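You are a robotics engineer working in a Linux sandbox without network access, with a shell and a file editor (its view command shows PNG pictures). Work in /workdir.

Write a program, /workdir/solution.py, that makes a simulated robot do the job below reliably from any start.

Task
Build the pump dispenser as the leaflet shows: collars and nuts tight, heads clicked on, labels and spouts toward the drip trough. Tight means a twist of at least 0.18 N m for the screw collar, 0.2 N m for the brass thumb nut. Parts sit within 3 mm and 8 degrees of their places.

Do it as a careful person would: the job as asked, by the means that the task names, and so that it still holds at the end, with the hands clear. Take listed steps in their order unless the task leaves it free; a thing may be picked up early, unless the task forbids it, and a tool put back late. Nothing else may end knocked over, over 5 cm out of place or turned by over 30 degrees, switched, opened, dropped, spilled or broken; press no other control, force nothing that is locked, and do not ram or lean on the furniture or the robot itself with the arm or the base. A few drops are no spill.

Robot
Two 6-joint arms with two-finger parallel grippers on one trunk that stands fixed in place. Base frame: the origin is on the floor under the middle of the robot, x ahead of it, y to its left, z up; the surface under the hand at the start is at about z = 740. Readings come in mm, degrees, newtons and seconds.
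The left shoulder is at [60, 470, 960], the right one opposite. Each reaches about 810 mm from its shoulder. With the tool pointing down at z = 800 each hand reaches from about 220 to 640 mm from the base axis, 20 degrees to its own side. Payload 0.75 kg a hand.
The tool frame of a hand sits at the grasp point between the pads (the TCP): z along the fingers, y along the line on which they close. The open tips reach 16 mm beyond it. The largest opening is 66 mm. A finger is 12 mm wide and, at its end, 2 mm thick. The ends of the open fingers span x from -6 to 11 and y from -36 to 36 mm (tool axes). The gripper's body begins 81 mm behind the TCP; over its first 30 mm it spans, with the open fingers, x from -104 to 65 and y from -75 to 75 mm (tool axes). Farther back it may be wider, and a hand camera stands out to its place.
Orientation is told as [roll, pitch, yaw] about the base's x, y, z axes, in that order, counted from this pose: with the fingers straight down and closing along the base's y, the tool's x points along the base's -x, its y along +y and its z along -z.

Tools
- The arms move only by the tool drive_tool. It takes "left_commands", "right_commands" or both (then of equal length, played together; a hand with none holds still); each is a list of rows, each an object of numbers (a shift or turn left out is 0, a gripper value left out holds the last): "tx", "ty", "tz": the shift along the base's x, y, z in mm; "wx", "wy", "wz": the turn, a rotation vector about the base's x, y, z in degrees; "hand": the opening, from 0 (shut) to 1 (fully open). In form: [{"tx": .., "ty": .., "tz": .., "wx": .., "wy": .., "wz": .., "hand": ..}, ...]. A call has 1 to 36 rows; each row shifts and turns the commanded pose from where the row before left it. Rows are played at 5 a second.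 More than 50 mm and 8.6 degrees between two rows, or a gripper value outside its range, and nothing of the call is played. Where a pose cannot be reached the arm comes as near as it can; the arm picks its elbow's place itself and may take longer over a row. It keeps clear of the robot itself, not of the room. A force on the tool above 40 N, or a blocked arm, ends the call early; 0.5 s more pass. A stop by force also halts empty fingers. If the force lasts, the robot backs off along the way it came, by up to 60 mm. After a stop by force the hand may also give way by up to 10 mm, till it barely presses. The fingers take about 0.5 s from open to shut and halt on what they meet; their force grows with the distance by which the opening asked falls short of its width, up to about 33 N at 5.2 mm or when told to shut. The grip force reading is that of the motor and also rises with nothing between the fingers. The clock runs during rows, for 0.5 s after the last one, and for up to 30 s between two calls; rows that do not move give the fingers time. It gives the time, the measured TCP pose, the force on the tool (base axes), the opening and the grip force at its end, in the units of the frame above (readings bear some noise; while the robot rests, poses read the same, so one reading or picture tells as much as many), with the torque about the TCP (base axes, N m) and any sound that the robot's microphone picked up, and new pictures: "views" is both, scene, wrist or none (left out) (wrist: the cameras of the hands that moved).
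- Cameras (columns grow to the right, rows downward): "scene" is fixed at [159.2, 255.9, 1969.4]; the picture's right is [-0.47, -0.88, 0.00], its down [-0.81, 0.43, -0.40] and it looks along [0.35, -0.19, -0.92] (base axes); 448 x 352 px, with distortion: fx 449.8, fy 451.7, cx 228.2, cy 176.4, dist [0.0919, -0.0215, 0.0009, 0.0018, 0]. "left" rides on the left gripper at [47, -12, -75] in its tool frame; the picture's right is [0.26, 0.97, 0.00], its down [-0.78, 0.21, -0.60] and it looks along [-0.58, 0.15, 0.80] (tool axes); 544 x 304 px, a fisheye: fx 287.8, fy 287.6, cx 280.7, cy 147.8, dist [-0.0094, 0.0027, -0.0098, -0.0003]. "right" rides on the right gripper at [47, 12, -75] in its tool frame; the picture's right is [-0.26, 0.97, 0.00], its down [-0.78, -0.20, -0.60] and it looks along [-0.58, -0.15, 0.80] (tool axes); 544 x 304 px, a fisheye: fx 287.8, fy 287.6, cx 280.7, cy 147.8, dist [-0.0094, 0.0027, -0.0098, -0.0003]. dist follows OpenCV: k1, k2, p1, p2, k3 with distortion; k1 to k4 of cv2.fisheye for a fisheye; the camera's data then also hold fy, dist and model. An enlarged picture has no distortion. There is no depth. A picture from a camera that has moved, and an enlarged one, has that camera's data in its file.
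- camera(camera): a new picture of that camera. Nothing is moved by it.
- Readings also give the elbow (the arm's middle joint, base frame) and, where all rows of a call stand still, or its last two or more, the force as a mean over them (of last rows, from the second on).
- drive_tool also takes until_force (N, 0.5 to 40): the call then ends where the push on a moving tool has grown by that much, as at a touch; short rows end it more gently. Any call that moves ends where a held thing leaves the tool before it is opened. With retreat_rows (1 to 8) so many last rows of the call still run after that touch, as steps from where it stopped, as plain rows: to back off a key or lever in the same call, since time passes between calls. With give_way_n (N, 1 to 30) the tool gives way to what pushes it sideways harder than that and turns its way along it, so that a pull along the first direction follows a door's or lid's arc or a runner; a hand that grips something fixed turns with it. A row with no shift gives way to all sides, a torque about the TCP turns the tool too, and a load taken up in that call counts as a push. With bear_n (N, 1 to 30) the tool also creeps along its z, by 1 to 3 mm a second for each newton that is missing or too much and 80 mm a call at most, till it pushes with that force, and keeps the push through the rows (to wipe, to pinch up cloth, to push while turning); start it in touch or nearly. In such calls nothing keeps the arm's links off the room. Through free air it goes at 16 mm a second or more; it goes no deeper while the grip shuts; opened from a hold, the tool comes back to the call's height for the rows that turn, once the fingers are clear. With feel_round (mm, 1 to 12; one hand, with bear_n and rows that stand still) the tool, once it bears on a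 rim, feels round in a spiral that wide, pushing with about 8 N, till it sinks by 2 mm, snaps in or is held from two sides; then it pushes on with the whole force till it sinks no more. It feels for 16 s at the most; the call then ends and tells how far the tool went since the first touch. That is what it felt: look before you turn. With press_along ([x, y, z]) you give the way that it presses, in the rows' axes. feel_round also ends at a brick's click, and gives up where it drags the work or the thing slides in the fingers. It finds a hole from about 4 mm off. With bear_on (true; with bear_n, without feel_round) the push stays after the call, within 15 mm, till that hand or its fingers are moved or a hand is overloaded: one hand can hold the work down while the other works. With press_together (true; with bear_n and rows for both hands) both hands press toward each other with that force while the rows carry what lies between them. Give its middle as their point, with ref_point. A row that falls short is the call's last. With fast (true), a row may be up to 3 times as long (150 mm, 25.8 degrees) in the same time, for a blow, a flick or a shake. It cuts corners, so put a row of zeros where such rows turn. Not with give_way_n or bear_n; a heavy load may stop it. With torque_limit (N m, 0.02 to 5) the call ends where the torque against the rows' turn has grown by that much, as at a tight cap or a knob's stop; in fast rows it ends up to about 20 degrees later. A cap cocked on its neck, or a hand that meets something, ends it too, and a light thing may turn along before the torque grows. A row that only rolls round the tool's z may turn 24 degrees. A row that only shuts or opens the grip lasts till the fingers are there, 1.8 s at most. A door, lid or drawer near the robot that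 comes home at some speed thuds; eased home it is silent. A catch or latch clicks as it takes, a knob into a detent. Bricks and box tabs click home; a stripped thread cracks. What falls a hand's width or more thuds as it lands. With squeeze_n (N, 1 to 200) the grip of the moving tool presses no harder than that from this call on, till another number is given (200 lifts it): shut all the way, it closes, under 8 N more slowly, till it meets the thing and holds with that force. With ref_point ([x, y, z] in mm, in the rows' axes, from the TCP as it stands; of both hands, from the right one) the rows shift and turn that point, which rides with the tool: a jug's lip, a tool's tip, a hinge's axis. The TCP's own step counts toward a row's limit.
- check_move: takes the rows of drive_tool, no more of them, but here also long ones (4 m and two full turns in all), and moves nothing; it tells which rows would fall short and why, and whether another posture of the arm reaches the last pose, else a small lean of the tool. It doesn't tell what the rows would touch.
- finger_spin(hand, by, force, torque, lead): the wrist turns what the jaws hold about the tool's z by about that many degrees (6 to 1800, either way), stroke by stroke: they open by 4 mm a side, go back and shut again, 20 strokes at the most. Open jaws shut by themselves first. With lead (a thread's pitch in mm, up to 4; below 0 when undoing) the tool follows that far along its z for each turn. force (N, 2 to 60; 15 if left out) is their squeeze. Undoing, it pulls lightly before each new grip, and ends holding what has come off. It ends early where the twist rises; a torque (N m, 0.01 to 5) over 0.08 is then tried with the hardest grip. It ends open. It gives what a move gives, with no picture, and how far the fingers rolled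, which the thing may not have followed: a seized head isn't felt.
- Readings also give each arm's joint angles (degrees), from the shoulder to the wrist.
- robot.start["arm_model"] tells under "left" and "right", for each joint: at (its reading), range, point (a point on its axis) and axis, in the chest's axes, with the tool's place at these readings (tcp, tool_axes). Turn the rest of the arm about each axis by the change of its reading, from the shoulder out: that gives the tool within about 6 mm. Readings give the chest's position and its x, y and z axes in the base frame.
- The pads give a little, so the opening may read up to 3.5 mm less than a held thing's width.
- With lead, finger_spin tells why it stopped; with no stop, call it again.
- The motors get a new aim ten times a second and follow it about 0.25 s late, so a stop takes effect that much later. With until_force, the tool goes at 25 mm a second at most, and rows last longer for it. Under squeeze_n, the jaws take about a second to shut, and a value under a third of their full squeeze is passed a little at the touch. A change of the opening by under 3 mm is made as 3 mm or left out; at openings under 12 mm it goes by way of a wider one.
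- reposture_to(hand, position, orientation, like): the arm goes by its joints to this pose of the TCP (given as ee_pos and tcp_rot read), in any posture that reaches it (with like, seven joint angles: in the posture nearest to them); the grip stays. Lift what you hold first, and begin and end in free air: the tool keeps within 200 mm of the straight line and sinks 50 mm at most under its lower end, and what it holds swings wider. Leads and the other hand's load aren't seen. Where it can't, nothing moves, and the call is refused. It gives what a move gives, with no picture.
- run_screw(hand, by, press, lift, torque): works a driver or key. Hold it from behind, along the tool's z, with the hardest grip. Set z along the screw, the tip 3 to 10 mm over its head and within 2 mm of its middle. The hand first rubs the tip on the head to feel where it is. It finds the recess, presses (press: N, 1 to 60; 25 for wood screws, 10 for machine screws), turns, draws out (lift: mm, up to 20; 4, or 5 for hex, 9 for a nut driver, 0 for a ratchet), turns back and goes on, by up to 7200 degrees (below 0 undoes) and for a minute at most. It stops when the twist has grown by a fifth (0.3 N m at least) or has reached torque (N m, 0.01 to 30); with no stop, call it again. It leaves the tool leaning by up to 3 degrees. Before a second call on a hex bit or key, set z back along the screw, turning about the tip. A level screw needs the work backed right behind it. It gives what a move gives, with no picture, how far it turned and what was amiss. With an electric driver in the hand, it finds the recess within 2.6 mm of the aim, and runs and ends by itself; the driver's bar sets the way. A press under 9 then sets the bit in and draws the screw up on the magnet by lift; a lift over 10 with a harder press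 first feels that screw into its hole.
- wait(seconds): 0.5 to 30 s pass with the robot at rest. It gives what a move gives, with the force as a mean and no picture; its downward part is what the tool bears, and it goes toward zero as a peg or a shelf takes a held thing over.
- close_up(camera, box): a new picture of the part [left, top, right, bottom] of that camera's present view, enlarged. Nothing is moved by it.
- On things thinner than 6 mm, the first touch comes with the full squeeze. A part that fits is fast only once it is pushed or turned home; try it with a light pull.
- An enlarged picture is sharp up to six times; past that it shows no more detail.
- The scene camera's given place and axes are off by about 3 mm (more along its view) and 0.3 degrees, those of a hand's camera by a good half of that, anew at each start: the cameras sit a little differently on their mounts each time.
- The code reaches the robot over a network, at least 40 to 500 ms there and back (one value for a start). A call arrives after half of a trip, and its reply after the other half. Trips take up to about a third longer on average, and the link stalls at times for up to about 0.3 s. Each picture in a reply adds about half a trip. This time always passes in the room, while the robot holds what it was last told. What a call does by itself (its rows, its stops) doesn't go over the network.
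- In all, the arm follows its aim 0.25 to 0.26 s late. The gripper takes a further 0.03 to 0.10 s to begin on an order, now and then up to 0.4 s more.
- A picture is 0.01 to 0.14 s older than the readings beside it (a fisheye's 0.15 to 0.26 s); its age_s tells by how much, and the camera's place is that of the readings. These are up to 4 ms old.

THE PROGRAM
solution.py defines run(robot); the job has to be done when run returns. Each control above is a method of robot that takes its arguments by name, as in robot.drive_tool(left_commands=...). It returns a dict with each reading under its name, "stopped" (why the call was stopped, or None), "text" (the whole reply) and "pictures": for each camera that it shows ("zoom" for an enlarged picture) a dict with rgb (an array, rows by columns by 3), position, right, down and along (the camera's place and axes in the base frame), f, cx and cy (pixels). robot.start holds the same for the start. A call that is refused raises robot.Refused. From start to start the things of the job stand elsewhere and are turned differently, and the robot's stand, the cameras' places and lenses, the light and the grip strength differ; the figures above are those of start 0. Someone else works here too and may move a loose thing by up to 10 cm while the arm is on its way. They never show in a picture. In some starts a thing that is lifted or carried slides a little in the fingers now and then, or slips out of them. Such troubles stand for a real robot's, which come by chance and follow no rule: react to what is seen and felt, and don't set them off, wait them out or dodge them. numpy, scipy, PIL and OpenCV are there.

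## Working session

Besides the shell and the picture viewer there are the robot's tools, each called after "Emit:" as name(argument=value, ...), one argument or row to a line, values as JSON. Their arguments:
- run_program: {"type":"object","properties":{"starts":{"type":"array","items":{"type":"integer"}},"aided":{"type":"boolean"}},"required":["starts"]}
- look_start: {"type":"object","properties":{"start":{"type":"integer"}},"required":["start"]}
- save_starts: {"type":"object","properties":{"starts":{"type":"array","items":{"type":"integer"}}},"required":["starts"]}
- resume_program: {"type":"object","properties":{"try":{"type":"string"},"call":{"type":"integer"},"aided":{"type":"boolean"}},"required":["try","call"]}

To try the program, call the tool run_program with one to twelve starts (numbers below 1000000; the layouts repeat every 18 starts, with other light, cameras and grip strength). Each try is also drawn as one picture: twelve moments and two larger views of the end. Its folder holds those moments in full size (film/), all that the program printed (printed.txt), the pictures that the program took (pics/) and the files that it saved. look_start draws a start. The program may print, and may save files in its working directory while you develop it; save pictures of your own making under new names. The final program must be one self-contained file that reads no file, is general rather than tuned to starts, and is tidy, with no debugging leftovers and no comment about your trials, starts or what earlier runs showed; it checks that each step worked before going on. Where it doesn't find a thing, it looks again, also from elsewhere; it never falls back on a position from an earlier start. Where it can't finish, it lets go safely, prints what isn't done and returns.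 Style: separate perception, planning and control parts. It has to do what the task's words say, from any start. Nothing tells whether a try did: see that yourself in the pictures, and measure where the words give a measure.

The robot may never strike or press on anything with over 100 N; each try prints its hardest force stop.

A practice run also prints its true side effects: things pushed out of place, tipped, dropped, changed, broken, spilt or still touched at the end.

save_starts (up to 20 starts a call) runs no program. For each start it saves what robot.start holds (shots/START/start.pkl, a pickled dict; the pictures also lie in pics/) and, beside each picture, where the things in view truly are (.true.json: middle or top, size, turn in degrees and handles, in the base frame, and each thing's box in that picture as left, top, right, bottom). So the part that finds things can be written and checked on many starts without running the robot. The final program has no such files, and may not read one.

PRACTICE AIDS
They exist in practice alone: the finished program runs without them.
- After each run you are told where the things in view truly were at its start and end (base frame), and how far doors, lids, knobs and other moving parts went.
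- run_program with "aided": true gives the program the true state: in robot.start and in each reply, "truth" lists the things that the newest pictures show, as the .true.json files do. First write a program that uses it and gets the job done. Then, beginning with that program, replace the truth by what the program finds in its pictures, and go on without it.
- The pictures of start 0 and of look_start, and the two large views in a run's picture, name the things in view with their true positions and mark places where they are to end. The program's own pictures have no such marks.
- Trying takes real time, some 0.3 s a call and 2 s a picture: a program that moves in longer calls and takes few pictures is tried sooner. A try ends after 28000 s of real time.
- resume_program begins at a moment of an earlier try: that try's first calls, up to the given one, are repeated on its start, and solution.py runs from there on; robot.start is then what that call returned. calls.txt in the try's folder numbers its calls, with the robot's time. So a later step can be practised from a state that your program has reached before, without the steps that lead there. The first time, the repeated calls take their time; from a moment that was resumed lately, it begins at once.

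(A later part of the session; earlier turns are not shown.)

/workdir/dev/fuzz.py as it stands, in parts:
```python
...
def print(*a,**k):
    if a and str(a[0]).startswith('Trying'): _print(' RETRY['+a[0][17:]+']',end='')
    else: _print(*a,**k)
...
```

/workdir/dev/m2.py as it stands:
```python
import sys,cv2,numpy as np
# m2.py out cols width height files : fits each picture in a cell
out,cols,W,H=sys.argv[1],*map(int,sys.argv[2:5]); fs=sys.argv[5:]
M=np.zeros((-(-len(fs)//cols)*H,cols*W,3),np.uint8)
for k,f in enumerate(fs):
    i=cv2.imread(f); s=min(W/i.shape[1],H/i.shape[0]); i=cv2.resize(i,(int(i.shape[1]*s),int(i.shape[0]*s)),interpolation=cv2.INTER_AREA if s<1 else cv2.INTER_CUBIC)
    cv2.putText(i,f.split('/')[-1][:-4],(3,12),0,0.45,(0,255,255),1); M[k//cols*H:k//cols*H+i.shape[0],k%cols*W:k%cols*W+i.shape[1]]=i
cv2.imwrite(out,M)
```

```bash
cd /workdir; ls runs/051_start126/ov | sed -n '/^6[3-5]/p;/^70/p' | tr '\n' ' '; echo; ls runs/051_start126/ck | tr '\n' ' '; echo; cat dev/lib.py; cat dev/foot.py
```

```text
631.jpg 633.jpg 635.jpg 643.jpg 644.jpg 647.jpg 650.jpg 651.jpg 654.jpg 657.jpg 658.jpg 701.jpg 702.jpg 705.jpg 708.jpg 709.jpg 
0.pkl 102.pkl 115.pkl 122.pkl 130.pkl 141.pkl 151.pkl 157.pkl 168.pkl 178.pkl 18.pkl 184.pkl 195.pkl 205.pkl 211.pkl 224.pkl 241.pkl 244.pkl 253.pkl 264.pkl 267.pkl 280.pkl 297.pkl 300.pkl 360.pkl 371.pkl 404.pkl 413.pkl 428.pkl 490.pkl 501.pkl 520.pkl 564.pkl 594.pkl 606.pkl 609.pkl 638.pkl 647.pkl 654.pkl 661.pkl 668.pkl 675.pkl 682.pkl 691.pkl 698.pkl 705.pkl 712.pkl 719.pkl 728.pkl 737.pkl 748.pkl 757.pkl 766.pkl 773.pkl 780.pkl s102.pkl s105.pkl s107.pkl s109.pkl s111.pkl s113.pkl s117.pkl s119.pkl s121.pkl s127.pkl s13.pkl s130.pkl s132.pkl s135.pkl s137.pkl s139.pkl s143.pkl s145.pkl s147.pkl s149.pkl s15.pkl s154.pkl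 s157.pkl s159.pkl s162.pkl s164.pkl s166.pkl s170.pkl s172.pkl s174.pkl s176.pkl s18.pkl s181.pkl s184.pkl s186.pkl s189.pkl s191.pkl s193.pkl s197.pkl s199.pkl s201.pkl s203.pkl s208.pkl s21.pkl s211.pkl s214.pkl s216.pkl s218.pkl s220.pkl s222.pkl s226.pkl s228.pkl s23.pkl s230.pkl s232.pkl s235.pkl s237.pkl s239.pkl s244.pkl s247.pkl s249.pkl s25.pkl s251.pkl s255.pkl s257.pkl s259.pkl s262.pkl s267.pkl s270.pkl s272.pkl s274.pkl s276.pkl s278.pkl s282.pkl s284.pkl s286.pkl s288.pkl s29.pkl s291.pkl s293.pkl s295.pkl s300.pkl s305.pkl s307.pkl s309.pkl s313.pkl s317.pkl s320.pkl s322.pkl s324.pkl s328.pkl s33.pkl s332.pkl s335.pkl s337.pkl s339.pkl s341.pkl s345.pkl s349.pkl s354.pkl s356.pkl s358.pkl s36.pkl s362.pkl s364.pkl s367.pkl s370.pkl s378.pkl s38.pkl s386.pkl s393.pkl s40.pkl s404.pkl s407.pkl s409.pkl s411.pkl s415.pkl s417.pkl s419.pkl s421.pkl s424.pkl s427.pkl s435.pkl s44.pkl s443.pkl s451.pkl s477.pkl s48.pkl s490.pkl s493.pkl s495.pkl s497.pkl s499.pkl s503.pkl s505.pkl s507.pkl s509.pkl s51.pkl s512.pkl s514.pkl s516.pkl s519.pkl s527.pkl s53.pkl s535.pkl s543.pkl s55.pkl s564.pkl s569.pkl s571.pkl s573.pkl s577.pkl s581.pkl s586.pkl s588.pkl s59.pkl s590.pkl s592.pkl s596.pkl s599.pkl s601.pkl s604.pkl s609.pkl s614.pkl s616.pkl s618.pkl s622.pkl s626.pkl s629.pkl s63.pkl s631.pkl s633.pkl s635.pkl s643.pkl s647.pkl s650.pkl s654.pkl s657.pkl s66.pkl s661.pkl s664.pkl s668.pkl s671.pkl s675.pkl s678.pkl s68.pkl s682.pkl s685.pkl s689.pkl s691.pkl s694.pkl s698.pkl s70.pkl s701.pkl s705.pkl s708.pkl s712.pkl s715.pkl s719.pkl s72.pkl s722.pkl s726.pkl s728.pkl s731.pkl s735.pkl s737.pkl s740.pkl s744.pkl s746.pkl s748.pkl s751.pkl s755.pkl s757.pkl s76.pkl s760.pkl s764.pkl s766.pkl s769.pkl s773.pkl s776.pkl s780.pkl s783.pkl s787.pkl s80.pkl s83.pkl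 s93.pkl s95.pkl 
import sys,json,glob,pickle,time,os
for _f in sorted(glob.glob('/workdir/src/[a-y]_*.py')): exec(compile(open(_f).read(),_f,'exec'))
sys.path.insert(0,'/workdir/dev'); from montage import montage
np.set_printoptions(suppress=True,linewidth=200,precision=2)
def load(f):
    d=json.load(open(f.replace('.png','.json'))); d['rgb']=cv2.imread(f)[...,::-1]; return View(d)
def overlay(sight,s=1,things=None):
    v=sight.view; im=cv2.resize(v.rgb[...,::-1],None,fx=s,fy=s,interpolation=cv2.INTER_CUBIC)
    h=cv2.resize(v.hidden.astype(np.uint8),im.shape[1::-1])>0; im[h,0]=np.minimum(im[h,0].astype(int)+50,255)
    for t in things or sight.world.all():
        seen=outline(v,sight.camera.pose,[t.body],sight.screens(t)); q=sight.quality.get(t)
        c=(255,255,0) if q is None else (0,255,0) if q>.5 else (0,0,255)
        for p in seen.pixels: cv2.circle(im,tuple(np.round(((p+.5)*s-.5)*16).astype(int)),8,c,-1,cv2.LINE_AA,4)
    return im
def truth(s):
    th={}
    for c in ('scene','left','right'):
        for t in json.load(open(f'/workdir/shots/{s%18}/pics/000_{c}.true.json'))['things']: th[(t['name'],tuple(t['centre']))]=t
    out=[]
    for t in th.values():
        P=upright(*t['centre'][:2],t['foot_top_z'][0],t['yaw']+90)
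        if 'head' in t['name']: P=P@pose_of((18.5,0,0))
        out.append((t['name'],P))
    return out

_G = {k: v for k, v in globals().items() if isinstance(v, Kind) or isinstance(v, type) and v.__module__ == Kind.__module__}
class _U(pickle.Unpickler):
    def persistent_load(s, k): return None if k == 'robot' else _G[k]
def rundir(run): return sorted(glob.glob(f'/workdir/runs/{run}*'))[-1]
def migrate(world, run):
    if int(run[:3]) > 26: return
    st = [t for t in world.things if t.kind is STAND][0]; st.local = st.local @ pose_of((3, 0, 0))
    for t in world.things:
        if t.parent is st: t.local = pose_of((-3, 0, 0)) @ t.local
        if t.handle and not hasattr(t.handle, 'release'): t.handle = t.kind.handles[0]
def sight_at(run, n):
    s, w = _U(open(f'{rundir(run)}/ck/s{n}.pkl', 'rb')).load(); migrate(s.world, run)
    s.in_plain_view = []
    s.view.lab = cv2.GaussianBlur(cv2.cvtColor(s.view.rgb.astype(np.float32) / 255, cv2.COLOR_RGB2Lab), (0, 0), 0.7)
    return s, w
def sight_numbers(run): return sorted(int(f.split('/s')[-1][:-4]) for f in glob.glob(rundir(run) + '/ck/s*.pkl'))
def replies(run):
    R = {}
    with open(rundir(run) + '/replies.pkl', 'rb') as f:
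        while True:
            try: x = pickle.load(f); R[x[0]] = x[3]
            except EOFError: return R
def topview(world, im=None, col=None):
    im = np.full((330, 640, 3), 255, np.uint8) if im is None else im
    P = lambda p: (int((650 - p[1]) / 2), int((850 - p[0]) / 2))
    for h in SIDES:
        for r in (540, 700): cv2.circle(im, P(shoulder(h)), r // 2, (200, 220, 200), 1)
    cv2.rectangle(im, P(TABLE_AREA[0]), P(TABLE_AREA[1]), (180, 180, 180))
    for t in world.all():
        for p in t.skin: cv2.circle(im, P(p), 0, col or {SHAMPOO: (0, 120, 255), BODY_WASH: (0, 150, 0), NUT: (0, 180, 220), STAND: (200, 0, 0), BAR: (0, 0, 200)}.get(t.kind, (0, 0, 0)), 1)
    return im
def replay(run, a, b, each):
    """re-tracks the recorded pictures from checkpoint a to call b"""
    job, first, name, args = _U(open(f'{rundir(run)}/ck/{a}.pkl', 'rb')).load(); R = replies(run); ns = set(sight_numbers(run)); migrate(job.world, run)
    for p, q in zip(job.places, leaflet_places(job.stand)): p.offset, p.rims, p.proud = q.offset, q.rims, q.proud
    for n in range(a + 1, b + 1):
        if n in ns:
            s, w = sight_at(run, n); w = [job.world.things[s.world.things.index(t)] for t in w]
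            s2 = Sight(job.world, s.view, job.world.frames[s.world.frames.index(s.camera)]); each(n, s2, w, job, args)
        elif 'left_ee_pos' in R[n]: job.world.read(R[n])
def full(run):
    R = {}
    with open(rundir(run) + '/replies.pkl', 'rb') as f:
        while True:
            try: x = pickle.load(f); R[x[0]] = x
            except EOFError: return R

# ---------------------------------------------------------------- development harness
import pickle, time, os, traceback
np.set_printoptions(suppress=True, linewidth=200, precision=1)
_L = dict(n=0, t=0, job=None, step=0, truth=None)
os.makedirs('ov', exist_ok=True); os.makedirs('ck', exist_ok=True)
def log(*a):
    with open('log.txt', 'a') as f: print(f"{_L['n']:4d} {_L['t']:5.0f}", *a, file=f)
def short(t): return t.kind.name.split()[0 if t.kind in FLASKS else -1][:5]
class _Proxy:
    def __init__(s, r): s._r = r; s.start = r.start; s.Refused = r.Refused
    def __getattr__(s, name):
        def f(**k):
            key = next((a for a in k if 'commands' in a), None); hand = key and _L['job'].world.hands[key[:-9]]
            if key and _L.get('drop') is not None and hand.held:
                rows, n = k[key], _L['drop']; _L['drop'] -= len(rows) + 3
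                if _L['drop'] < 0:
                    _L['drop'] = None; n = min(n, len(rows) - 1, 33); w = min((hand.opening + 9) / 66, 1)
                    r = f(**{**k, key: rows[:n] + [dict(x, hand=w) for x in (rows[n:] + [{}])[:2]]})
                    log('INJECTED DROP', short(hand.held), r[hand.side + '_ee_pos'])
                    return dict(f(**{key: [dict(hand=0)]}), stopped='injected')
            elif key: _L['drop'] = None
            try: r = getattr(s._r, name)(**k)
            except s.Refused as e: log('REFUSED', name, e); raise
            _L['n'] += 1; _L['t'] = r.get('time', _L['t']); _L['last'] = r if 'time' in r else _L.get('last')
            if r.get('truth'): _L['truth'] = r['truth']
            with open('replies.pkl', 'ab') as o: pickle.dump((_L['n'], name, k, {a: b for a, b in r.items() if a != 'pictures'}), o)
            extra = [l for l in r['text'].split('\n') if l and not l.startswith(('left_', 'right_', 'time', 'chest', 'left joints', 'right joints', 'stops so', 'truth'))]
            if extra and name not in ('camera', 'close_up'): log('  >', name, {a: b for a, b in k.items() if 'comm' not in a and name != 'reposture_to'} or '', ' | '.join(extra)[:330])
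            return r
        return f
_G = {k: v for k, v in globals().items() if isinstance(v, Kind) or isinstance(v, type) and v.__module__ == Kind.__module__}
class _P(pickle.Pickler):
    def persistent_id(s, o):
        if isinstance(o, _Proxy): return 'robot'
        if isinstance(o, (Kind, type)): return next((k for k, v in _G.items() if v is o), None)
def checkpoint(name, *args):
    with open(f"ck/{_L['n']}.pkl", 'wb') as f: _P(f).dump((_L['job'], _L['step'], name, args))
def hook(cls, name, before=None, after=None):
    old = getattr(cls, name, None)
    if old is None: return
    def new(s, *a, **k):
        x = before(s, *a, **k) if before else None
        r = old(s, *a, **k)
        if after: after(s, r, x, *a, **k)
        return r
    setattr(cls, name, new)
def _overlay(sight, s=2):
    v = sight.view; im = cv2.resize(v.rgb[..., ::-1], None, fx=s, fy=s, interpolation=cv2.INTER_CUBIC)
    for t, q in sight.quality.items():
        if t.lost: continue
        seen = outline(v, sight.camera.pose, [t.body], sight.screens(t))
        for p in seen.pixels: cv2.circle(im, tuple(np.round(((p + .5) * s - .5) * 16).astype(int)), 12, (0, 255, 0) if q > .5 else (0, 0, 255), -1, cv2.LINE_AA, 4)
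    cv2.imwrite(f"ov/{_L['n']:03d}.jpg", im)
def _pre(s, *w):
    ov, s.world.overview = s.world.overview, None; lab, s.view.lab = s.view.lab, None
    with open(f"ck/s{_L['n']}.pkl", 'wb') as f: _P(f).dump((s, w))
    s.world.overview, s.view.lab = ov, lab
    return time.process_time(), {t: inverse(s.camera.pose) @ t.pose for t in w}
def _post(s, r, x, *w):
    o = ''
    for t in dict.fromkeys(w):
        d = twist_between(s.camera.pose @ x[1][t], t.pose)
        o += f" {short(t)} {s.quality.get(t, -1):.2f} d{np.linalg.norm(d[:3]):.1f}/{np.linalg.norm(d[3:]):.1f}"
    log(f'  look {time.process_time() - x[0]:.1f}s', o, '|', ' '.join(f'{short(t)[:3]}{q * 100:.0f}' for t, q in s.quality.items() if t not in w)); _overlay(s)
hook(Sight, 'track', _pre, _post)
hook(Sight, 'find', None, lambda s, r, x, t, *a, **k: (log('  find', short(t), r and f'{s.quality[t]:.2f}', t.position.round(), round(yaw_of(t.pose)), round(tilt_of(t.pose))) if _L['step'] or not r else 0, _overlay(s, 1)))
hook(Sight, 'recall', None, lambda s, r, x, t: log('  recall', short(t), r, round(s.quality.get(t, -1), 2)) if t in s.quality else 0)
hook(Sight, 'calibrate', lambda s: s.camera.local, lambda s, r, x: log('  mount', twist_between(x, s.camera.local)))
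def _went(s, r, x, postures, pace=45, opening=None, push=None, **k):
    free = push is None
    e = twist_between(tool_pose(s.side, postures[-1]), tool_pose(s.side, s.hand.joints)); d = np.linalg.norm(s.hand.position - x)
    log(f"  move {s.side[0]} {d:.0f}{'' if free else ' touch'} err", e, '' if free else _L['last'][s.side + '_ft_force'], '' if free else f'tw {s.hand.twist:.2f}')
hook(Arm, 'follow', lambda s, *a, **k: s.hand.position, _went)
hook(Arm, 'set_opening', None, lambda s, r, x, o, *a, **k: log('  opening', o, *a, s.hand.opening, _L['last'][s.side + '_gripper_force']))
hook(Robot, 'pick', lambda s, c: log('PICK', c.hand.side, short(c.thing), c.thing.position.round(), f'cost {c.cost:.1f} tilt {180 - tilt_of(c.grip):.0f}'))
def _arm_drop(s, c):
    rng = _L.setdefault('rng', np.random.default_rng(int(abs(s.robot.start['left_ee_pos'][0]) * 10) + _L['n']))
    n = _L.setdefault('drops', {}); name = short(c.thing)
    if name in CFG.get('drop', '') and rng.random() < CFG.get('p', 40) / 100 and n.get(name, 0) < (1 if c.thing.kind in FLASKS + (BAR, TROUGH) else 2):
        n[name] = n.get(name, 0) + 1; _L['next_drop'] = int(rng.integers(3, CFG.get('rows', 20)))
hook(Robot, 'pick', _arm_drop)
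hook(Robot, 'grasp', None, lambda s, r, x, c: _L.update(drop=_L.pop('next_drop', None)))
hook(Robot, 'set_down', lambda s, a, p: a.hand.held, lambda s, r, x, a, p: log('SETDOWN', x.position[:2], 'LOST' if x.lost else ''))
hook(Robot, 'drag', lambda s, st, d: log('DRAG', d.hand.side, st.position, round(yaw_of(st.pose)), d.shift, f'tilt {180 - tilt_of(d.hook):.0f} y {d.hook[1, 3]:.0f}'), lambda s, r, x, st, d: log('  stand', st.position, round(yaw_of(st.pose)), round(beyond_reach(st.pose))))
hook(Setback, '__init__', lambda s, *a: log('SETBACK', *a))
def _off(place, thing): return place.miss(thing)
hook(Place, 'miss', None, lambda s, r, x, t: log('  miss', r, _tr(s)) if traceback.extract_stack()[-3].name != '_off' else 0)
hook(Robot, 'insert', lambda s, a, p: (log('INSERT', short(p), 'ck'), checkpoint('_ins', a, p)))
Job._ins = lambda s, a, p: (s.insert(a, p), s.fasten(p), s.check(p))
Job._fin = lambda s, p: (s.fasten(p), s.check(p))
Job.parts = property(lambda s: s.laid_out + s.tubes)
hook(Job, 'fasten', lambda s, p: (log('FINISH', short(p), 'ck', _off(p, p.thing)[:3]), checkpoint('_fin', p)))
hook(Job, 'recover', lambda s: (log('RECOVER ck', [short(t) for t in s.parts if t.lost]), checkpoint(None)) if any(t.lost or t.parent in s.world.hands.values() for t in s.parts) else 0)
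hook(Robot, 'read_label', lambda s, f: yaw_of(f.pose), lambda s, r, x, f: log('  label', short(f), round(x), '->', round(yaw_of(f.pose))))
def _fatal(s, *a):
    if 'cannot be found' in a[0] or 'not found' in a[0]: raise RuntimeError(a[0])
hook(Setback, '__init__', None, lambda s, r, x, *a: _fatal(s, *a))
def _tr(place):
    c = [t for t in _L['truth'] or [] if place.kind.name in t['name'] and np.linalg.norm(t['centre'][:2] - place.pose[:2, 3]) < 35]
    return f"T {c[0]['foot_top_z'][0]:.0f} y{c[0]['yaw']:.0f} t{c[0]['tilt']:.0f}" if c else ''
def _truth(place):
    T = {}
    for t in _L['truth'] or []: T.setdefault(t['name'], []).append(t)
    st = T.get('dispenser stand')
    if st:
        P = inverse(upright(*st[0]['centre'][:2], yaw=st[0]['yaw'] + 90))
        for n in T:
            if place.kind.name in n: log('  truth', [(apply(P, t['centre'])[:2].round(1).tolist(), t['foot_top_z'], round(wrap(t['yaw'] - st[0]['yaw']))) for t in T[n] if np.linalg.norm(apply(P, t['centre'])[:2]) < 125])
def migrate(world, run):
    if int(run[:3]) > 26: return
    st = [t for t in world.things if t.kind is STAND][0]; st.local = st.local @ pose_of((3, 0, 0))
    for t in world.things:
        if t.parent is st: t.local = pose_of((-3, 0, 0)) @ t.local
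        if t.handle and not hasattr(t.handle, 'release'): t.handle = t.kind.handles[0]
def run(robot):
    robot = _Proxy(robot); name = None
    if CFG.get('resume'):
        class U(pickle.Unpickler):
            def persistent_load(s, k): return robot if k == 'robot' else _G[k]
        job, first, name, args = U(open(CFG['resume'], 'rb')).load(); _L['n'] = CFG['call']; _L['last'] = robot.start
        migrate(job.world, CFG['resume'].split('/')[3])
        for t in job.world.things:
            if t.handle: t.handle = min(t.kind.handles, key=lambda h: np.abs(np.subtract(h.point, t.handle.point)).sum())
        for p, q in zip(job.places, leaflet_places(job.stand)): p.offset, p.rims, p.proud, p.sides, p.leeway = q.offset, q.rims, q.proud, q.sides, q.leeway
        log('resumed; drift', [np.abs(np.delete(robot.start[h + '_joint angles'], 2) - job.world.hands[h].joints).max().round(2) for h in SIDES]); job.world.read(robot.start)
    else: job, first = Job(robot), 0
    _L['job'] = job
    try:
        for i, step in enumerate(job.steps()):
            if i < first or i in CFG.get('skip', ()): continue
            _L['step'] = i; log('STEP', i, 'ck'); checkpoint(None)
            if i > CFG.get('until', 99): break
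            if name and i == first:
                try: getattr(job, name)(*args); step = None
                except Setback:
                    if CFG.get('strict'): raise
            if step: job.attempt(step) if hasattr(job, 'attempt') and not CFG.get('strict') else step()
            if 2 <= i < 2 + len(job.places): p = job.places[i - 2]; log('DONE', short(p), _off(p, p.thing)); _truth(p)
    except Exception as e:
        log(traceback.format_exc()[-700:] if not isinstance(e, Setback) else 'GAVE UP'); print('FAILED', repr(e))
    if hasattr(job, 'wind_up') and 'until' not in CFG: job.wind_up()
    log('END', *[f'{h.side} {h.calibration}' for h in job.world.hands.values()])
```

```bash
cd /workdir; rm -f view/a.png; python - <<'E'
import cv2, numpy as np, glob
d='runs/051_start126'
print(sorted(glob.glob(d+'/pics/*.png'))[-70:-50])
for n in (643,644,647,701,702):
    print(n, cv2.imread(f'{d}/ov/{n}.jpg').shape)
E
python dev/m2.py view/a.png 2 800 450 runs/051_start126/ov/{643,644,647,701}.jpg; sed -n '1,140p' src/h_robot.py
```

```text
['runs/051_start126/pics/678_right.png', 'runs/051_start126/pics/682_right.png', 'runs/051_start126/pics/685_right.png', 'runs/051_start126/pics/687_right.png', 'runs/051_start126/pics/689_right.png', 'runs/051_start126/pics/691_right.png', 'runs/051_start126/pics/699_zoom.png', 'runs/051_start126/pics/700_zoom.png', 'runs/051_start126/pics/704_right.png', 'runs/051_start126/pics/707_zoom.png', 'runs/051_start126/pics/708_zoom.png', 'runs/051_start126/pics/711_right.png', 'runs/051_start126/pics/714_zoom.png', 'runs/051_start126/pics/715_zoom.png', 'runs/051_start126/pics/718_right.png', 'runs/051_start126/pics/721_zoom.png', 'runs/051_start126/pics/722_zoom.png', 'runs/051_start126/pics/725_right.png', 'runs/051_start126/pics/728_zoom.png',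 'runs/051_start126/pics/729_zoom.png']
643 (352, 448, 3)
644 (352, 448, 3)
647 (608, 1088, 3)
701 (352, 448, 3)
702 (352, 448, 3)
# ======================================================================================
# Control: finding and handling the parts
# ======================================================================================

class Robot:
    """The two arms and their cameras."""

    def __init__(self, robot):
        self.robot, self.world = robot, World(robot.start)
        self.arms = {side: Arm(robot, self.world, side) for side in SIDES}

    def use(self, side):
        """Gives one arm, once the other is out of its way."""
        for other in self.arms.values():
            if other.side != side and other.hand.joints[0] > -10:
                other.rest()
        return self.arms[side]

    def clear_view(self, area):
        """Swings each arm aside until it hides as little as it can of an area from the scene camera."""
        sight = Sight(self.world, self.world.overview, self.world.scene)
        pixels = sight.project(table_grid(20, area))

        def hidden(side, swing):
            hulls = arm_hulls(side, Arm.REST + (swing, 0, 0, 0, 0, 0), FULL_OPENING)
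            return sight.view.pick(sight.cover(hulls), pixels).sum()

        for side, arm in self.arms.items():
            arm.rest(min((0, -40, -75), key=functools.partial(hidden, side)))

    def survey(self, area):
        """An enlarged view of an area from the scene camera."""
        self.clear_view(area)
        overview, tiles = self.world.overview, []
        counts = np.ceil((area[1] - area[0]) / 305).astype(int)
        for cell in np.ndindex(*counts):
            middle = area[0] + (np.add(cell, 0.5) / counts) * (area[1] - area[0])
            point = apply(inverse(overview.pose), (*middle, TABLE_Z + 30))
            radius = np.max((area[1] - area[0]) / counts) / 2 + 54
            half = radius * overview.focal / point[2] * overview.size / overview.size[1]
            corner = np.clip(overview.project(point) - half, 0, np.maximum(overview.size - 2 * half, 0))
            box = np.r_[corner, np.minimum(corner + 2 * half, overview.size)].astype(int).tolist()
            tiles.append(View(self.robot.close_up(camera="scene", box=box)["pictures"]["zoom"]))
        return Sight(self.world, stitched(tiles), self.world.scene)

    def peer_at(self, point, *wanted, side=None, azimuth=None):
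        """Looks at a point with a hand camera; None if no arm gets there."""
        sides = [side] if side else sorted(SIDES, key=lambda side: reach_to(side, point))
        plan = plan_look([self.world.hands[side] for side in sides], point, azimuth)
        if not plan:
            return None
        arm = self.use(plan[0].side)
        arm.travel(plan[1], None if arm.hand.held else FULL_OPENING)
        return arm.look(*wanted)

    def read_label(self, flask):
        """Looks at a flask's faces until it is clear which bears the label, and spins its model to suit."""
        faces = sorted((0, 90, 180, 270), key=lambda face: abs(wrap(yaw_of(flask.pose) + face)))
        for face in list(faces):
            pose = spun(flask.pose, face)
            sight = face in faces and self.peer_at(apply(pose, LABEL), flask, azimuth=yaw_of(pose))
            if sight:
                self.insist_on(flask, sight)
                faces = ([face for face in faces if sight.printed(flask, face)]
                         or [face for face in faces if sight.printed(flask, face) is None])
            if len(faces) == 1:
                self.world.hand_over(flask, flask.parent, faces[0])
                return
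        raise Setback(f"the label of the {flask.kind.name} cannot be made out")

    @staticmethod
    def insist_on(thing, sight):
        """Gives up on a thing that a hand does not see, and marks the posture so that it next looks from another."""
        if not sight.confirms(thing):
            hand = sight.camera.parent
            hand.failures.append(hand.true_joints)
            thing.lost, thing.root.lost = True, not sight.confirms(thing.root)
            raise Setback(f"the {thing.kind.name} is not where it was")

    def sights_of(self, *areas):
        """Yields (view, area): the scene camera's of each area, then the hands', beginning with what was hidden."""
        for area in areas:
            sight = self.survey(area).track()
            yield sight, area
        grid = table_grid(20, area)
        hidden, middle = grid[~sight.view.shows(sight.project(grid))], np.mean(areas[0], axis=0)
        spots = table_grid(200, area + [(90,), (-10,)])
        promise = [5 * len(nearby(hidden, spot, 130)) - np.linalg.norm(spot[:2] - middle) for spot in spots]
        for spot in spots[np.argsort(promise)[::-1]]:
            sight = self.peer_at(spot)
            if sight:
                yield sight, area

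    def locate(self, things):
        """Looks for things as they are laid out until all are found."""
        return any(all([sight.find(thing, area) for thing in things if thing.lost])
                   for sight, area in self.sights_of(TABLE_AREA))

    def search_for(self, thing):
        """Looks for a thing that has been moved or has fallen, from near to far."""
        for sight, area in self.sights_of(around(thing.position, 150), TABLE_TOP):
            if sight.recall(thing):
                return True
            if sight.find(thing, area, tumbled=True):
                if thing.kind.shape.radius < 40:
                    close, thing.lost = around(thing.position, 30), True
                    self.survey(close).find(thing, close, tumbled=True)
                    thing.lost = False
                return True
        return False

    def grasp(self, carry):
        arm, thing, handle = self.use(carry.hand.side), carry.thing, carry.handle
        planned, opening = thing.position, grasp_width(handle, thing.pose @ carry.grip)

        def tool(back):
            if np.linalg.norm(thing.position - planned) > 20:
                raise Setback(f"the {thing.kind.name} has moved")
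            return above_table(thing.pose @ carry.grip, opening) @ pose_of(-back * UP)

        thing.handle, clear = handle, way_out(tool(0), thing)
        arm.travel(tool(clear + 25), handle.approach)
        self.insist_on(thing, arm.look(thing))
        arm.go(tool(clear + 4))
        self.insist_on(thing, arm.align(lambda: tool(clear + 4), [thing], (opening - handle.width) / 7))
        arm.go(tool(0), 15, opening)
        arm.align(lambda: tool(0), [thing], 1.5, 3, height_weight=0.7)
        if not arm.grips(handle):
            arm.hand.failures.append(arm.hand.true_joints)
            arm.set_opening(handle.approach)
            arm.go(tool(clear + 25))
            self.world.loosen(thing, 5 * ON_TABLE)
            raise Setback(f"the fingers missed the {thing.kind.name}")
        arm.give.unsettle(0.1)
        return arm

    def pick(self, carry):
        arm, thing = self.grasp(carry), carry.thing
        arm.hand.held, thing.fitted, thing.haunts = thing, False, [(thing.parent, thing.local)]
        self.world.hand_over(thing, arm.hand)
```

View /workdir/view/a.png

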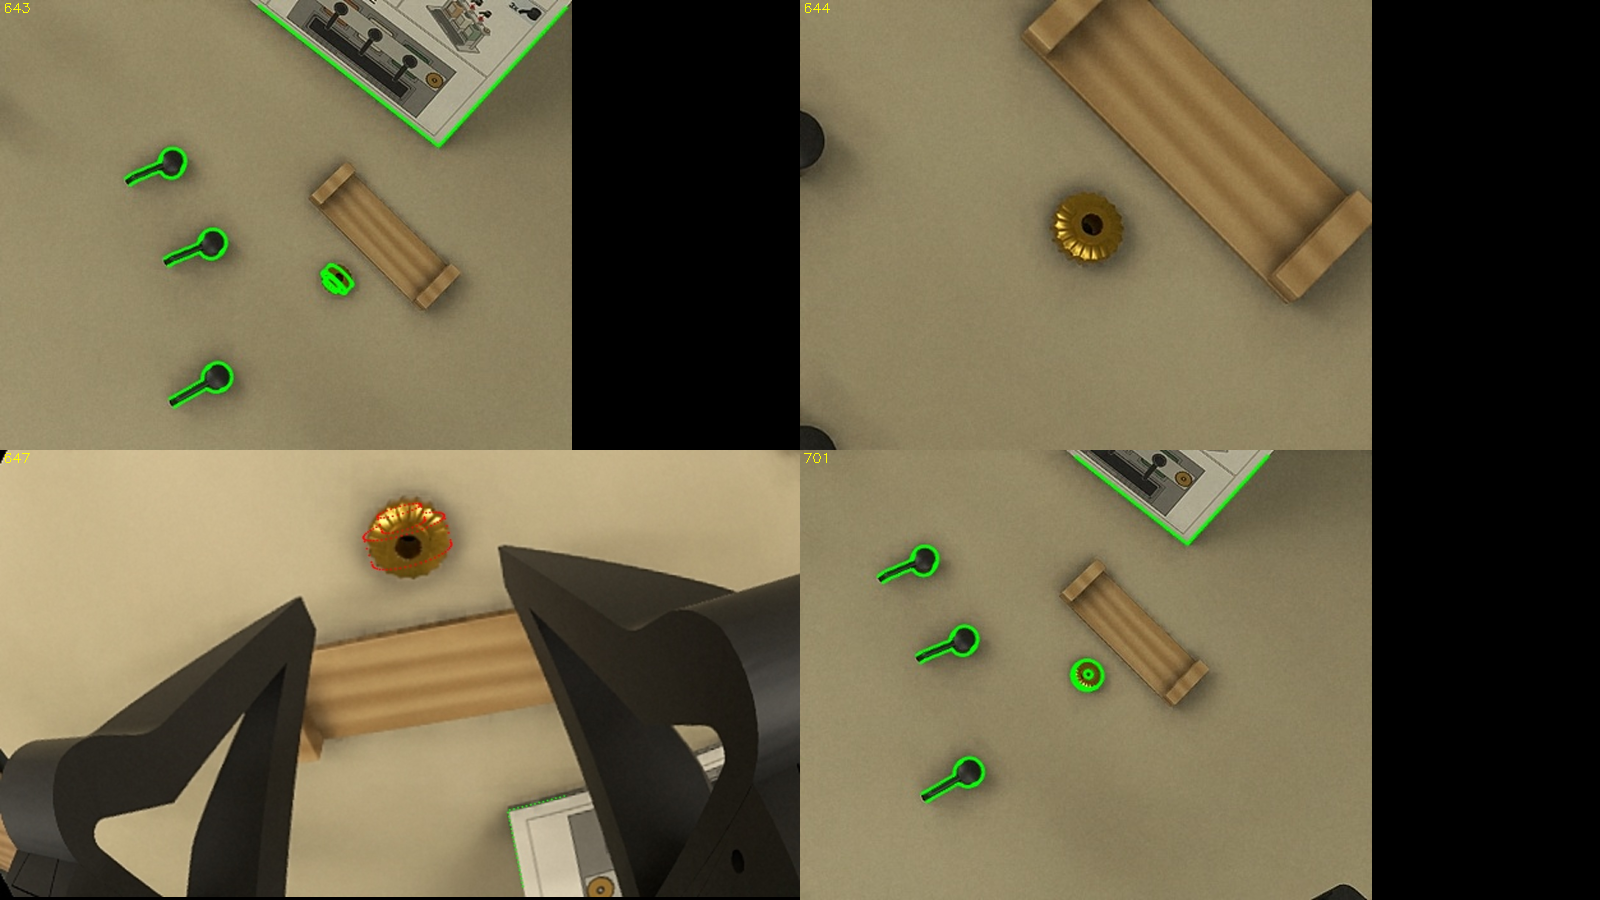

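```bash
cd /workdir; grep -n "NUT = \|COLLAR = " -A8 src/b_parts.py | cut -c1-170; ls runs/051_start126/pics/*zoom.png | tail -44 | tr '\n' ' ' | sed 's#runs/051_start126/pics/##g'; echo; sed -n '/^ *64[0-9]/p' runs/051_start126/calls.txt | cut -c1-150; grep -n "def nut_shape" -A16 src/b_parts.py
```

```text
173:COLLAR = Kind("screw collar", collar_shape(), BLACK, 0, (Handle((0, 0, 11), 32, 54, 39),),
174-              (STANDING, lying(16, SIDEWAYS), lying(17, OVER)), thread=3, tight=0.18, flat=(9.5, 13.8), score=0.68)
175-BAR = Kind("locking bar", bar_shape(), GREY, 180,
176-           (Handle((0, 0, 5), 32, 54, 41), *(Handle((x, 0, 4), 10, 22, 19) for x in (-11.5, 11.5))),
177-           (pose_of(CRADLE_TOP * UP), STANDING), score=0.62)
178:NUT = Kind("thumb nut", nut_shape(), BRASS, 0, (Handle((0, 0, 10), 25.5, 47, 37),),
179-           (STANDING, lying(12.9, SIDEWAYS), lying(15, OVER)), thread=1, tight=0.2, flat=(5.5, 10.5))
180-HEAD = Kind("pump head", head_shape(), BLACK, 360, (Handle((0, 0, 11), 23, 45, 32), Handle((0, 0, 5), 23, 36, 30)),
181-            (STANDING, lying(11.4, SIDEWAYS), lying(22.5, OVER),
182-             lying(11.4, SIDEWAYS, (0, 0, 99.5)), lying(11.4, SIDEWAYS, (0, 0, -99.5))), score=0.68)
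183-RACK = Kind("tube rack", rack_shape(), SLATE, 180, score=0.45)
184-CRADLE = Kind("bar rest", cradle_shape(), WOOD, 180)
185-LEAFLET = Kind("leaflet", leaflet_shape(), WHITE, 60, rests=(lying(0, (0, 30, 0)),))
186-FLASKS = (SHAMPOO, CONDITIONER, BODY_WASH)      # from left to right, as on the leaflet
009_zoom.png 010_zoom.png 011_zoom.png 012_zoom.png 013_zoom.png 014_zoom.png 699_zoom.png 700_zoom.png 707_zoom.png 708_zoom.png 714_zoom.png 715_zoom.png 721_zoom.png 722_zoom.png 728_zoom.png 729_zoom.png 735_zoom.png 736_zoom.png 743_zoom.png 744_zoom.png 752_zoom.png 753_zoom.png 759_zoom.png 760_zoom.png 766_zoom.png 767_zoom.png 773_zoom.png 774_zoom.png 781_zoom.png 782_zoom.png 790_zoom.png 791_zoom.png 799_zoom.png 800_zoom.png 810_zoom.png 811_zoom.png 820_zoom.png 821_zoom.png 829_zoom.png 830_zoom.png 836_zoom.png 837_zoom.png 843_zoom.png 844_zoom.png 
640 1031.9 s reposture_to
641 1034.5 s drive_tool
642 1035.9 s drive_tool
643 1036.0 s close_up
644 1036.5 s close_up
645 1041.2 s drive_tool
646 1042.6 s drive_tool
647 1042.7 s camera
648 1046.6 s drive_tool
649 1047.8 s drive_tool
82:def nut_shape():
83-    shape = Shape()
84-    shape.cylinder(0, 0, 5, 14.4, 12.9)
85-    shape.cylinder(0, 0, 0, 5, 6.9)
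86-    shape.ring(0, 0, 15, 3.3)
87-    return shape
88-
89-
90-def head_shape():
91-    shape = Shape(dark=True)
92-    shape.cylinder(0, 0, 0, 21.2, 11.4)
93-    shape.rod((-10.4, 0, 18.1), (-39.7, 0, 18.1), 3.8)
94-    shape.rod((-39.7, 0, 18.1), (-46.2, 0, 10.8), 3.8)
95-    return shape
96-
97-
98-def rack_shape():
```

```bash
cd /workdir; cat src/b_parts.py
```

```text
# ======================================================================================
# The parts. Each frame lies under the part's middle, with -x toward label, spout or trough.
# ======================================================================================

PLATE_TOP, RAIL_TOP, POCKET_TOP, POST_TOP, STUD_TOP = 10.0, 15.0, 44.0, 122.0, 144.0
ROW_X, SEAT_X = 20.0, -34.0         # the row of pockets and posts; the trough's seat
POCKET_YS, POST_YS = (66.0, 0.0, -66.0), (112.0, -112.0)
BODY_TOP, NECK_TOP, STEM_TOP, TUBE_LENGTH = 92.0, 106.0, 39.0, 95.0
SPOUT_X = -14.0                     # where a head's spout stands clear of its body
LABEL = np.array([-22.3, 0.0, 68.0])        # the middle of the print on a flask
SLEEVE_YS, SLEEVE_TOP = (60.0, 0.0, -60.0), 109.0
CRADLE_TOP, BAR_THICKNESS = 18.0, 8.0
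BAR_WEB = 7.3       # beside its middle hole: pads that close further than this have rolled the bar square to them


def stand_shape():
    shape = Shape()
    shape.box(-0.4, 0, 2, PLATE_TOP, 56.5, 127.5)
    for y in POCKET_YS:
        shape.box(ROW_X, y, PLATE_TOP, POCKET_TOP, 25.8, 25.8, solid=False)
        shape.frame(ROW_X, y, POCKET_TOP, 23.1, 23.1)
        for wall in (-24.5, 24.5):
            shape.fill(ROW_X + wall, y, PLATE_TOP, POCKET_TOP, 1.3, 25.8)
            shape.fill(ROW_X, y + wall, PLATE_TOP, POCKET_TOP, 25.8, 1.3)
        shape.loop([(ROW_X - 26, y + dy, z) for dy, z in ((-22, 29.7), (22, 29.7), (22, 43.5), (-22, 43.5))])
    for y, side in zip(POST_YS, (1, -1)):
        shape.cylinder(ROW_X, y, PLATE_TOP, POST_TOP, 6.5)
        shape.rod((ROW_X, y, POST_TOP), (ROW_X, y, STUD_TOP), 2.9)
        rail = [(SEAT_X + x, side * end) for x, end in ((-17.8, 30), (-17.8, 96.3), (17.8, 96.3), (17.8, 30))]
        for z, (start, end) in itertools.product((PLATE_TOP, RAIL_TOP), zip(rail, rail[1:])):
            shape.line((*start, z), (*end, z))
        for x, middle, half_x, half_y in ((-19, 63, 1.2, 33), (19, 63, 1.2, 33), (0, 97.5, 20.2, 1.2)):
            shape.fill(SEAT_X + x, side * middle, PLATE_TOP - 1, RAIL_TOP, half_x, half_y)
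    return shape


def trough_shape():
    shape = Shape(dark=True)
    shape.box(0, 0, 2.7, 17.3, 16.4, 89)
    shape.box(0, 0, 2.7, 17.3, 10.4, 95)
    for x, y in itertools.product((-10.4, 10.4), (-89, 89)):
        shape.cylinder(x, y, 2.7, 17.3, 6)
    return shape


def flask_shape():
    shape = Shape()
    shape.rounded_box(0, BODY_TOP, 22, 22, 5)
    shape.cylinder(0, 0, BODY_TOP, NECK_TOP, 11.8)
    shape.ring(0, 0, NECK_TOP, 9)
    shape.loop([(-22.1, y, z) for y, z in ((-16.7, 42), (16.7, 42), (16.7, 82.5), (-16.7, 82.5))])
    return shape


def tube_shape():
    """The frame lies under the flange."""
    shape = Shape()
    for low, high, radius in ((0, 2, 12), (2, 16.5, 6.4), (19, STEM_TOP, 3.9)):
        shape.cylinder(0, 0, low, high, radius)
    shape.rod((0, 0, -28), (0, 0, -1), 7.5)
    shape.rod((0, 0, -TUBE_LENGTH), (0, 0, -36), 3)
    return shape


def collar_shape():
    shape = Shape(dark=True)
    shape.cylinder(0, 0, 0, 17, 16)
    return shape


def bar_shape():
    shape = Shape()
    shape.box(0, 0, 0, BAR_THICKNESS, 16, 125, solid=False)
    for side in (-1, 1):
        for x, y, half_x, half_y in ((12, 0, 4, 125), (0, 33, 16, 25), (0, 99.5, 16, 25.5)):
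            shape.fill(side * x, side * y, 0, BAR_THICKNESS, half_x, half_y)
    for y in POCKET_YS + POST_YS:
        shape.ring(0, y, BAR_THICKNESS, 8.7 if y in POCKET_YS else 3.4)
    return shape


def nut_shape():
    shape = Shape()
    shape.cylinder(0, 0, 5, 14.4, 12.9)
    shape.cylinder(0, 0, 0, 5, 6.9)
    shape.ring(0, 0, 15, 3.3)
    return shape


def head_shape():
    shape = Shape(dark=True)
    shape.cylinder(0, 0, 0, 21.2, 11.4)
    shape.rod((-10.4, 0, 18.1), (-39.7, 0, 18.1), 3.8)
    shape.rod((-39.7, 0, 18.1), (-46.2, 0, 10.8), 3.8)
    return shape


def rack_shape():
    shape = Shape()
    shape.box(0, 0, 0, 7, 28, 85)
    for y in SLEEVE_YS:
        shape.cylinder(0, y, 7, SLEEVE_TOP, 13)
    return shape


def cradle_shape():
    shape = Shape()
    shape.box(0, 0, 0, 4, 22, 72)
    for y in (-66, 66):
        shape.box(0, y, 4, CRADLE_TOP, 22, 6)
    return shape


def leaflet_shape():
    """A sheet that stands on its long edge."""
    shape = Shape()
    shape.loop([(0, 210, 0), (0, -210, 0), (0, -210, 299), (0, 210, 299)])
    shape.fill(0.5, 0, 0, 299, 0.5, 210)
    return shape


# Colours against the table's: bounds on log green, log red / green and log blue / green.
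GREY = ((-0.55, -0.11, 0.08), (0.15, 0.0, 0.26))
SLATE = ((-1.1, -0.22, 0.1), (-0.2, -0.085, 0.4))
BLACK = ((-9.0, -0.16, 0.0), (-0.55, 0.06, 0.5))
WHITE = ((-0.12, -0.1, 0.045), (9.0, 0.03, 0.3))
ORANGE = ((-1.2, 0.26, -9.0), (0.2, 9.0, -0.1))
GREEN = ((-1.2, -9.0, -0.5), (0.2, -0.22, 0.2))
BRASS = ((-1.2, 0.05, -9.0), (0.4, 0.3, -0.35))
WOOD = ((-1.0, 0.08, -0.4), (0.0, 0.3, -0.05))


@dataclass(frozen=True)
class Handle:
    """Where the pads close on a part."""
    point: tuple
    width: float
    approach: float             # the opening on the way there
    release: float              # the opening to let go of it
    play: float = 4.0           # how far from the width the pads may stop in a sound grip


@dataclass(frozen=True, eq=False)
class Kind:
    name: str
    shape: Shape
    colour: tuple
    span: float = 360.0         # the range of turns about z that are told apart; 0 if round
    handles: tuple = ()         # the usual one, then those for awkward cases
    rests: tuple = (np.eye(4),)     # its poses on a table at the origin: as laid out, then as fallen
    lift: float = 25.0          # how far it has to rise to come free
    thread: float = 0.0         # how far it sinks in a turn
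    tight: float = 0.0          # N m
    flat: tuple = ()            # two radii between which its top is flat and its underside is not
    score: float = 0.5          # how well it has to match to count as found


def lying(height, *turns):
    return pose_of(height * UP, functools.reduce(np.matmul, map(turn, turns)))


STANDING, SIDEWAYS, OVER = np.eye(4), (0, 90, 0), (0, 180, 0)
STAND = Kind("stand", stand_shape(), GREY, score=0.42)
TROUGH = Kind("drip trough", trough_shape(), BLACK, 180, (Handle((0, 0, 17.5), 33, 55, 36),), score=0.68)
SHAMPOO = Kind("shampoo flask", flask_shape(), ORANGE, 360,
               (Handle((0, 0, 101), 24, 46, 31), Handle((0, 0, 42), 51, 66, 64, 10)),
               (STANDING, lying(22, (0, -90, 0)), lying(29, (0, -90, 0), (0, 0, 45))), score=0.57)
CONDITIONER = replace(SHAMPOO, name="conditioner flask", colour=WHITE)
BODY_WASH = replace(SHAMPOO, name="body wash flask", colour=GREEN)
TUBE = Kind("dip tube", tube_shape(), WHITE, 0,
            (Handle((0, 0, 11), 13, 44, 22), Handle((0, 0, -20), 15, 30, 28), Handle((0, 0, -84), 6, 20, 20)),
            (lying(12, (0, 84.6, 0)),), lift=TUBE_LENGTH + 8)
COLLAR = Kind("screw collar", collar_shape(), BLACK, 0, (Handle((0, 0, 11), 32, 54, 39),),
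              (STANDING, lying(16, SIDEWAYS), lying(17, OVER)), thread=3, tight=0.18, flat=(9.5, 13.8), score=0.68)
BAR = Kind("locking bar", bar_shape(), GREY, 180,
           (Handle((0, 0, 5), 32, 54, 41), *(Handle((x, 0, 4), 10, 22, 19) for x in (-11.5, 11.5))),
           (pose_of(CRADLE_TOP * UP), STANDING), score=0.62)
NUT = Kind("thumb nut", nut_shape(), BRASS, 0, (Handle((0, 0, 10), 25.5, 47, 37),),
           (STANDING, lying(12.9, SIDEWAYS), lying(15, OVER)), thread=1, tight=0.2, flat=(5.5, 10.5))
HEAD = Kind("pump head", head_shape(), BLACK, 360, (Handle((0, 0, 11), 23, 45, 32), Handle((0, 0, 5), 23, 36, 30)),
            (STANDING, lying(11.4, SIDEWAYS), lying(22.5, OVER),
             lying(11.4, SIDEWAYS, (0, 0, 99.5)), lying(11.4, SIDEWAYS, (0, 0, -99.5))), score=0.68)
RACK = Kind("tube rack", rack_shape(), SLATE, 180, score=0.45)
CRADLE = Kind("bar rest", cradle_shape(), WOOD, 180)
LEAFLET = Kind("leaflet", leaflet_shape(), WHITE, 60, rests=(lying(0, (0, 30, 0)),))
FLASKS = (SHAMPOO, CONDITIONER, BODY_WASH)      # from left to right, as on the leaflet


# ======================================================================================
# The robot
# ======================================================================================

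SIDES = {"left": -1, "right": 1}
TOOL_DOWN = np.diag([-1.0, 1.0, -1.0])
UPPER_ARM, FOREARM, HAND_LENGTH = np.array([59.55, 0.0, 300.0]), 300.0, 200.0
FULL_OPENING, TIP_Z, PAD_GIVE = 66.0, 16.0, 1.5

# Convex hulls of a shut finger in the tool frame.
BLADE = np.array([(8.8, -0.2, 16), (8.8, 0.8, 16), (-1.2, -0.3, 16.1), (-29.5, 7.4, -68.5),
                  (24.9, 39.7, -68.5), (24.9, 9, -68.5), (-29.5, 39.7, -68.5)])
KNUCKLE = np.array([(17.7 + 10.5 * np.cos(a), y, -50.5 + 10.5 * np.sin(a))
                    for a in np.radians(range(-90, 91, 30)) for y in (6, 25)]
                   + [(x, y, -80) for x in (-20, 18) for y in (8, 34)])
# The gripper's rail, its two cameras and the wrist as boxes in the tool frame.
HAND_BOXES = np.array([[(-38, -75, -150), (38, 75, -68)], [(-104, -28, -150), (0, 28, -81)],
                       [(0, -32, -120), (66, 32, -66)], [(-40, -45, -245), (40, 45, -150)]])


def shoulder(side):
    return np.array([60.0, -470.0 * SIDES[side], 960.0])


def links(side, joints):
    """The pose of each link; the last one is the tool."""
    roll, pitch = SIDES[side] * UP, np.array([0.0, 1.0, 0.0])
    offsets = (shoulder(side), 0 * UP, UPPER_ARM, FOREARM * UP, 0 * UP, HAND_LENGTH * UP)
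    steps = [pose_of(offset, turn(angle * axis))
             for offset, axis, angle in zip(offsets, (roll, pitch, pitch, roll, pitch, roll), joints)]
    return list(itertools.accumulate(steps, np.matmul))


def tool_pose(side, joints):
    return links(side, joints)[-1]


def jacobian(side, joints, pivot=None):
    """The tool's twist about a pivot (the TCP, unless given) for each degree of each joint."""
    poses = links(side, joints)
    pivot = poses[-1][:3, 3] if pivot is None else pivot
    axes = np.array([pose[:3, 1] if i in (1, 2, 4) else SIDES[side] * pose[:3, 2] for i, pose in enumerate(poses)])
    return np.c_[np.radians(np.cross(axes, [pivot - pose[:3, 3] for pose in poses])), axes].T


def joints_for(side, pose):
    """The elbow-up, wrist-down posture for a tool pose; the arm is straight if that is too far."""
    wrist = pose[:3, 3] - HAND_LENGTH * pose[:3, 2] - shoulder(side)
    upper, bend = np.linalg.norm(UPPER_ARM), np.arctan2(UPPER_ARM[0], UPPER_ARM[2])
    elbow = np.arccos(np.clip((wrist @ wrist - upper ** 2 - FOREARM ** 2) / (2 * upper * FOREARM), -1, 1))
    swing = np.arctan2(wrist[1], wrist[0])
    lift = (np.arctan2(np.hypot(wrist[0], wrist[1]), wrist[2])
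            - np.arctan2(FOREARM * np.sin(elbow), upper + FOREARM * np.cos(elbow)))
    rest = (turn(np.degrees((0, 0, swing))) @ turn(np.degrees((0, lift + elbow, 0)))).T @ pose[:3, :3]
    sign = SIDES[side]
    return np.degrees([sign * swing, lift - bend, elbow + bend, sign * np.arctan2(rest[1, 2], rest[0, 2]),
                       np.arccos(np.clip(rest[2, 2], -1, 1)), sign * np.arctan2(rest[2, 1], -rest[2, 0])])


def gravity_load(side, joints):
    """The hand's lever on each joint, in metres: the joints sag in proportion to it."""
    weight_at = apply(tool_pose(side, joints), (0, 0, -HAND_LENGTH / 2))
    return -np.degrees(jacobian(side, joints, weight_at)[2]) / 1000


def finger_hulls(opening):
    return [(hull + (0, opening / 2, 0)) * (1, side, 1) for hull in (BLADE, KNUCKLE) for side in (-1, 1)]


def hand_hulls(opening):
    return [corners_of(box) for box in HAND_BOXES] + finger_hulls(opening)


def arm_hulls(side, joints, opening):
    """Convex point sets that cover the whole arm."""
    *poses, tool = links(side, joints)
    base, elbow, wrist = (pose[:3, 3] for pose in poses[1:4])
    ball = 58 * unit(np.delete(list(itertools.product((-1, 0, 1), repeat=3)), 13, axis=0))
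    spine = (base - 150 * UP, base, elbow, wrist)
    return ([np.r_[start + ball, end + ball] for start, end in zip(spine, spine[1:])]
            + [apply(tool, hull) for hull in hand_hulls(opening)])


def finger_shape(opening):
    """The edges of the fingers that stand out in their own hand's camera."""
    shape = Shape()
    for near, outer, far, far_base, outer_base, *_ in finger_hulls(opening)[:2]:
        shape.line(near, far)
        shape.line(far, far + 0.55 * (far_base - far))
        shape.line(outer, outer + 0.45 * (outer_base - outer))
    return shape


def hand_distance(points, opening, stroke):
    """How far the nearest of some points in the tool frame is from the hand, as each finger closes by a stroke."""
    x, y, z = points[:, 0], np.abs(points[:, 1]) - opening / 2, points[:, 2]
    back = TIP_Z - z
    gaps = [np.c_[np.maximum(0.98 * (x - 9 - 0.24 * back), 0.95 * (-x - 1.5 - 0.33 * back)),
                  np.maximum(-y - stroke, 0.91 * (y - 1.5 - 0.46 * back)), np.maximum(-back, back - 90)]]
    gaps += [np.maximum(low - points, points - high) for low, high in HAND_BOXES]
    gaps = np.vstack(gaps)
    return np.min(np.linalg.norm(np.maximum(gaps, 0), axis=1) + np.minimum(gaps.max(1), 0), initial=np.inf)
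```

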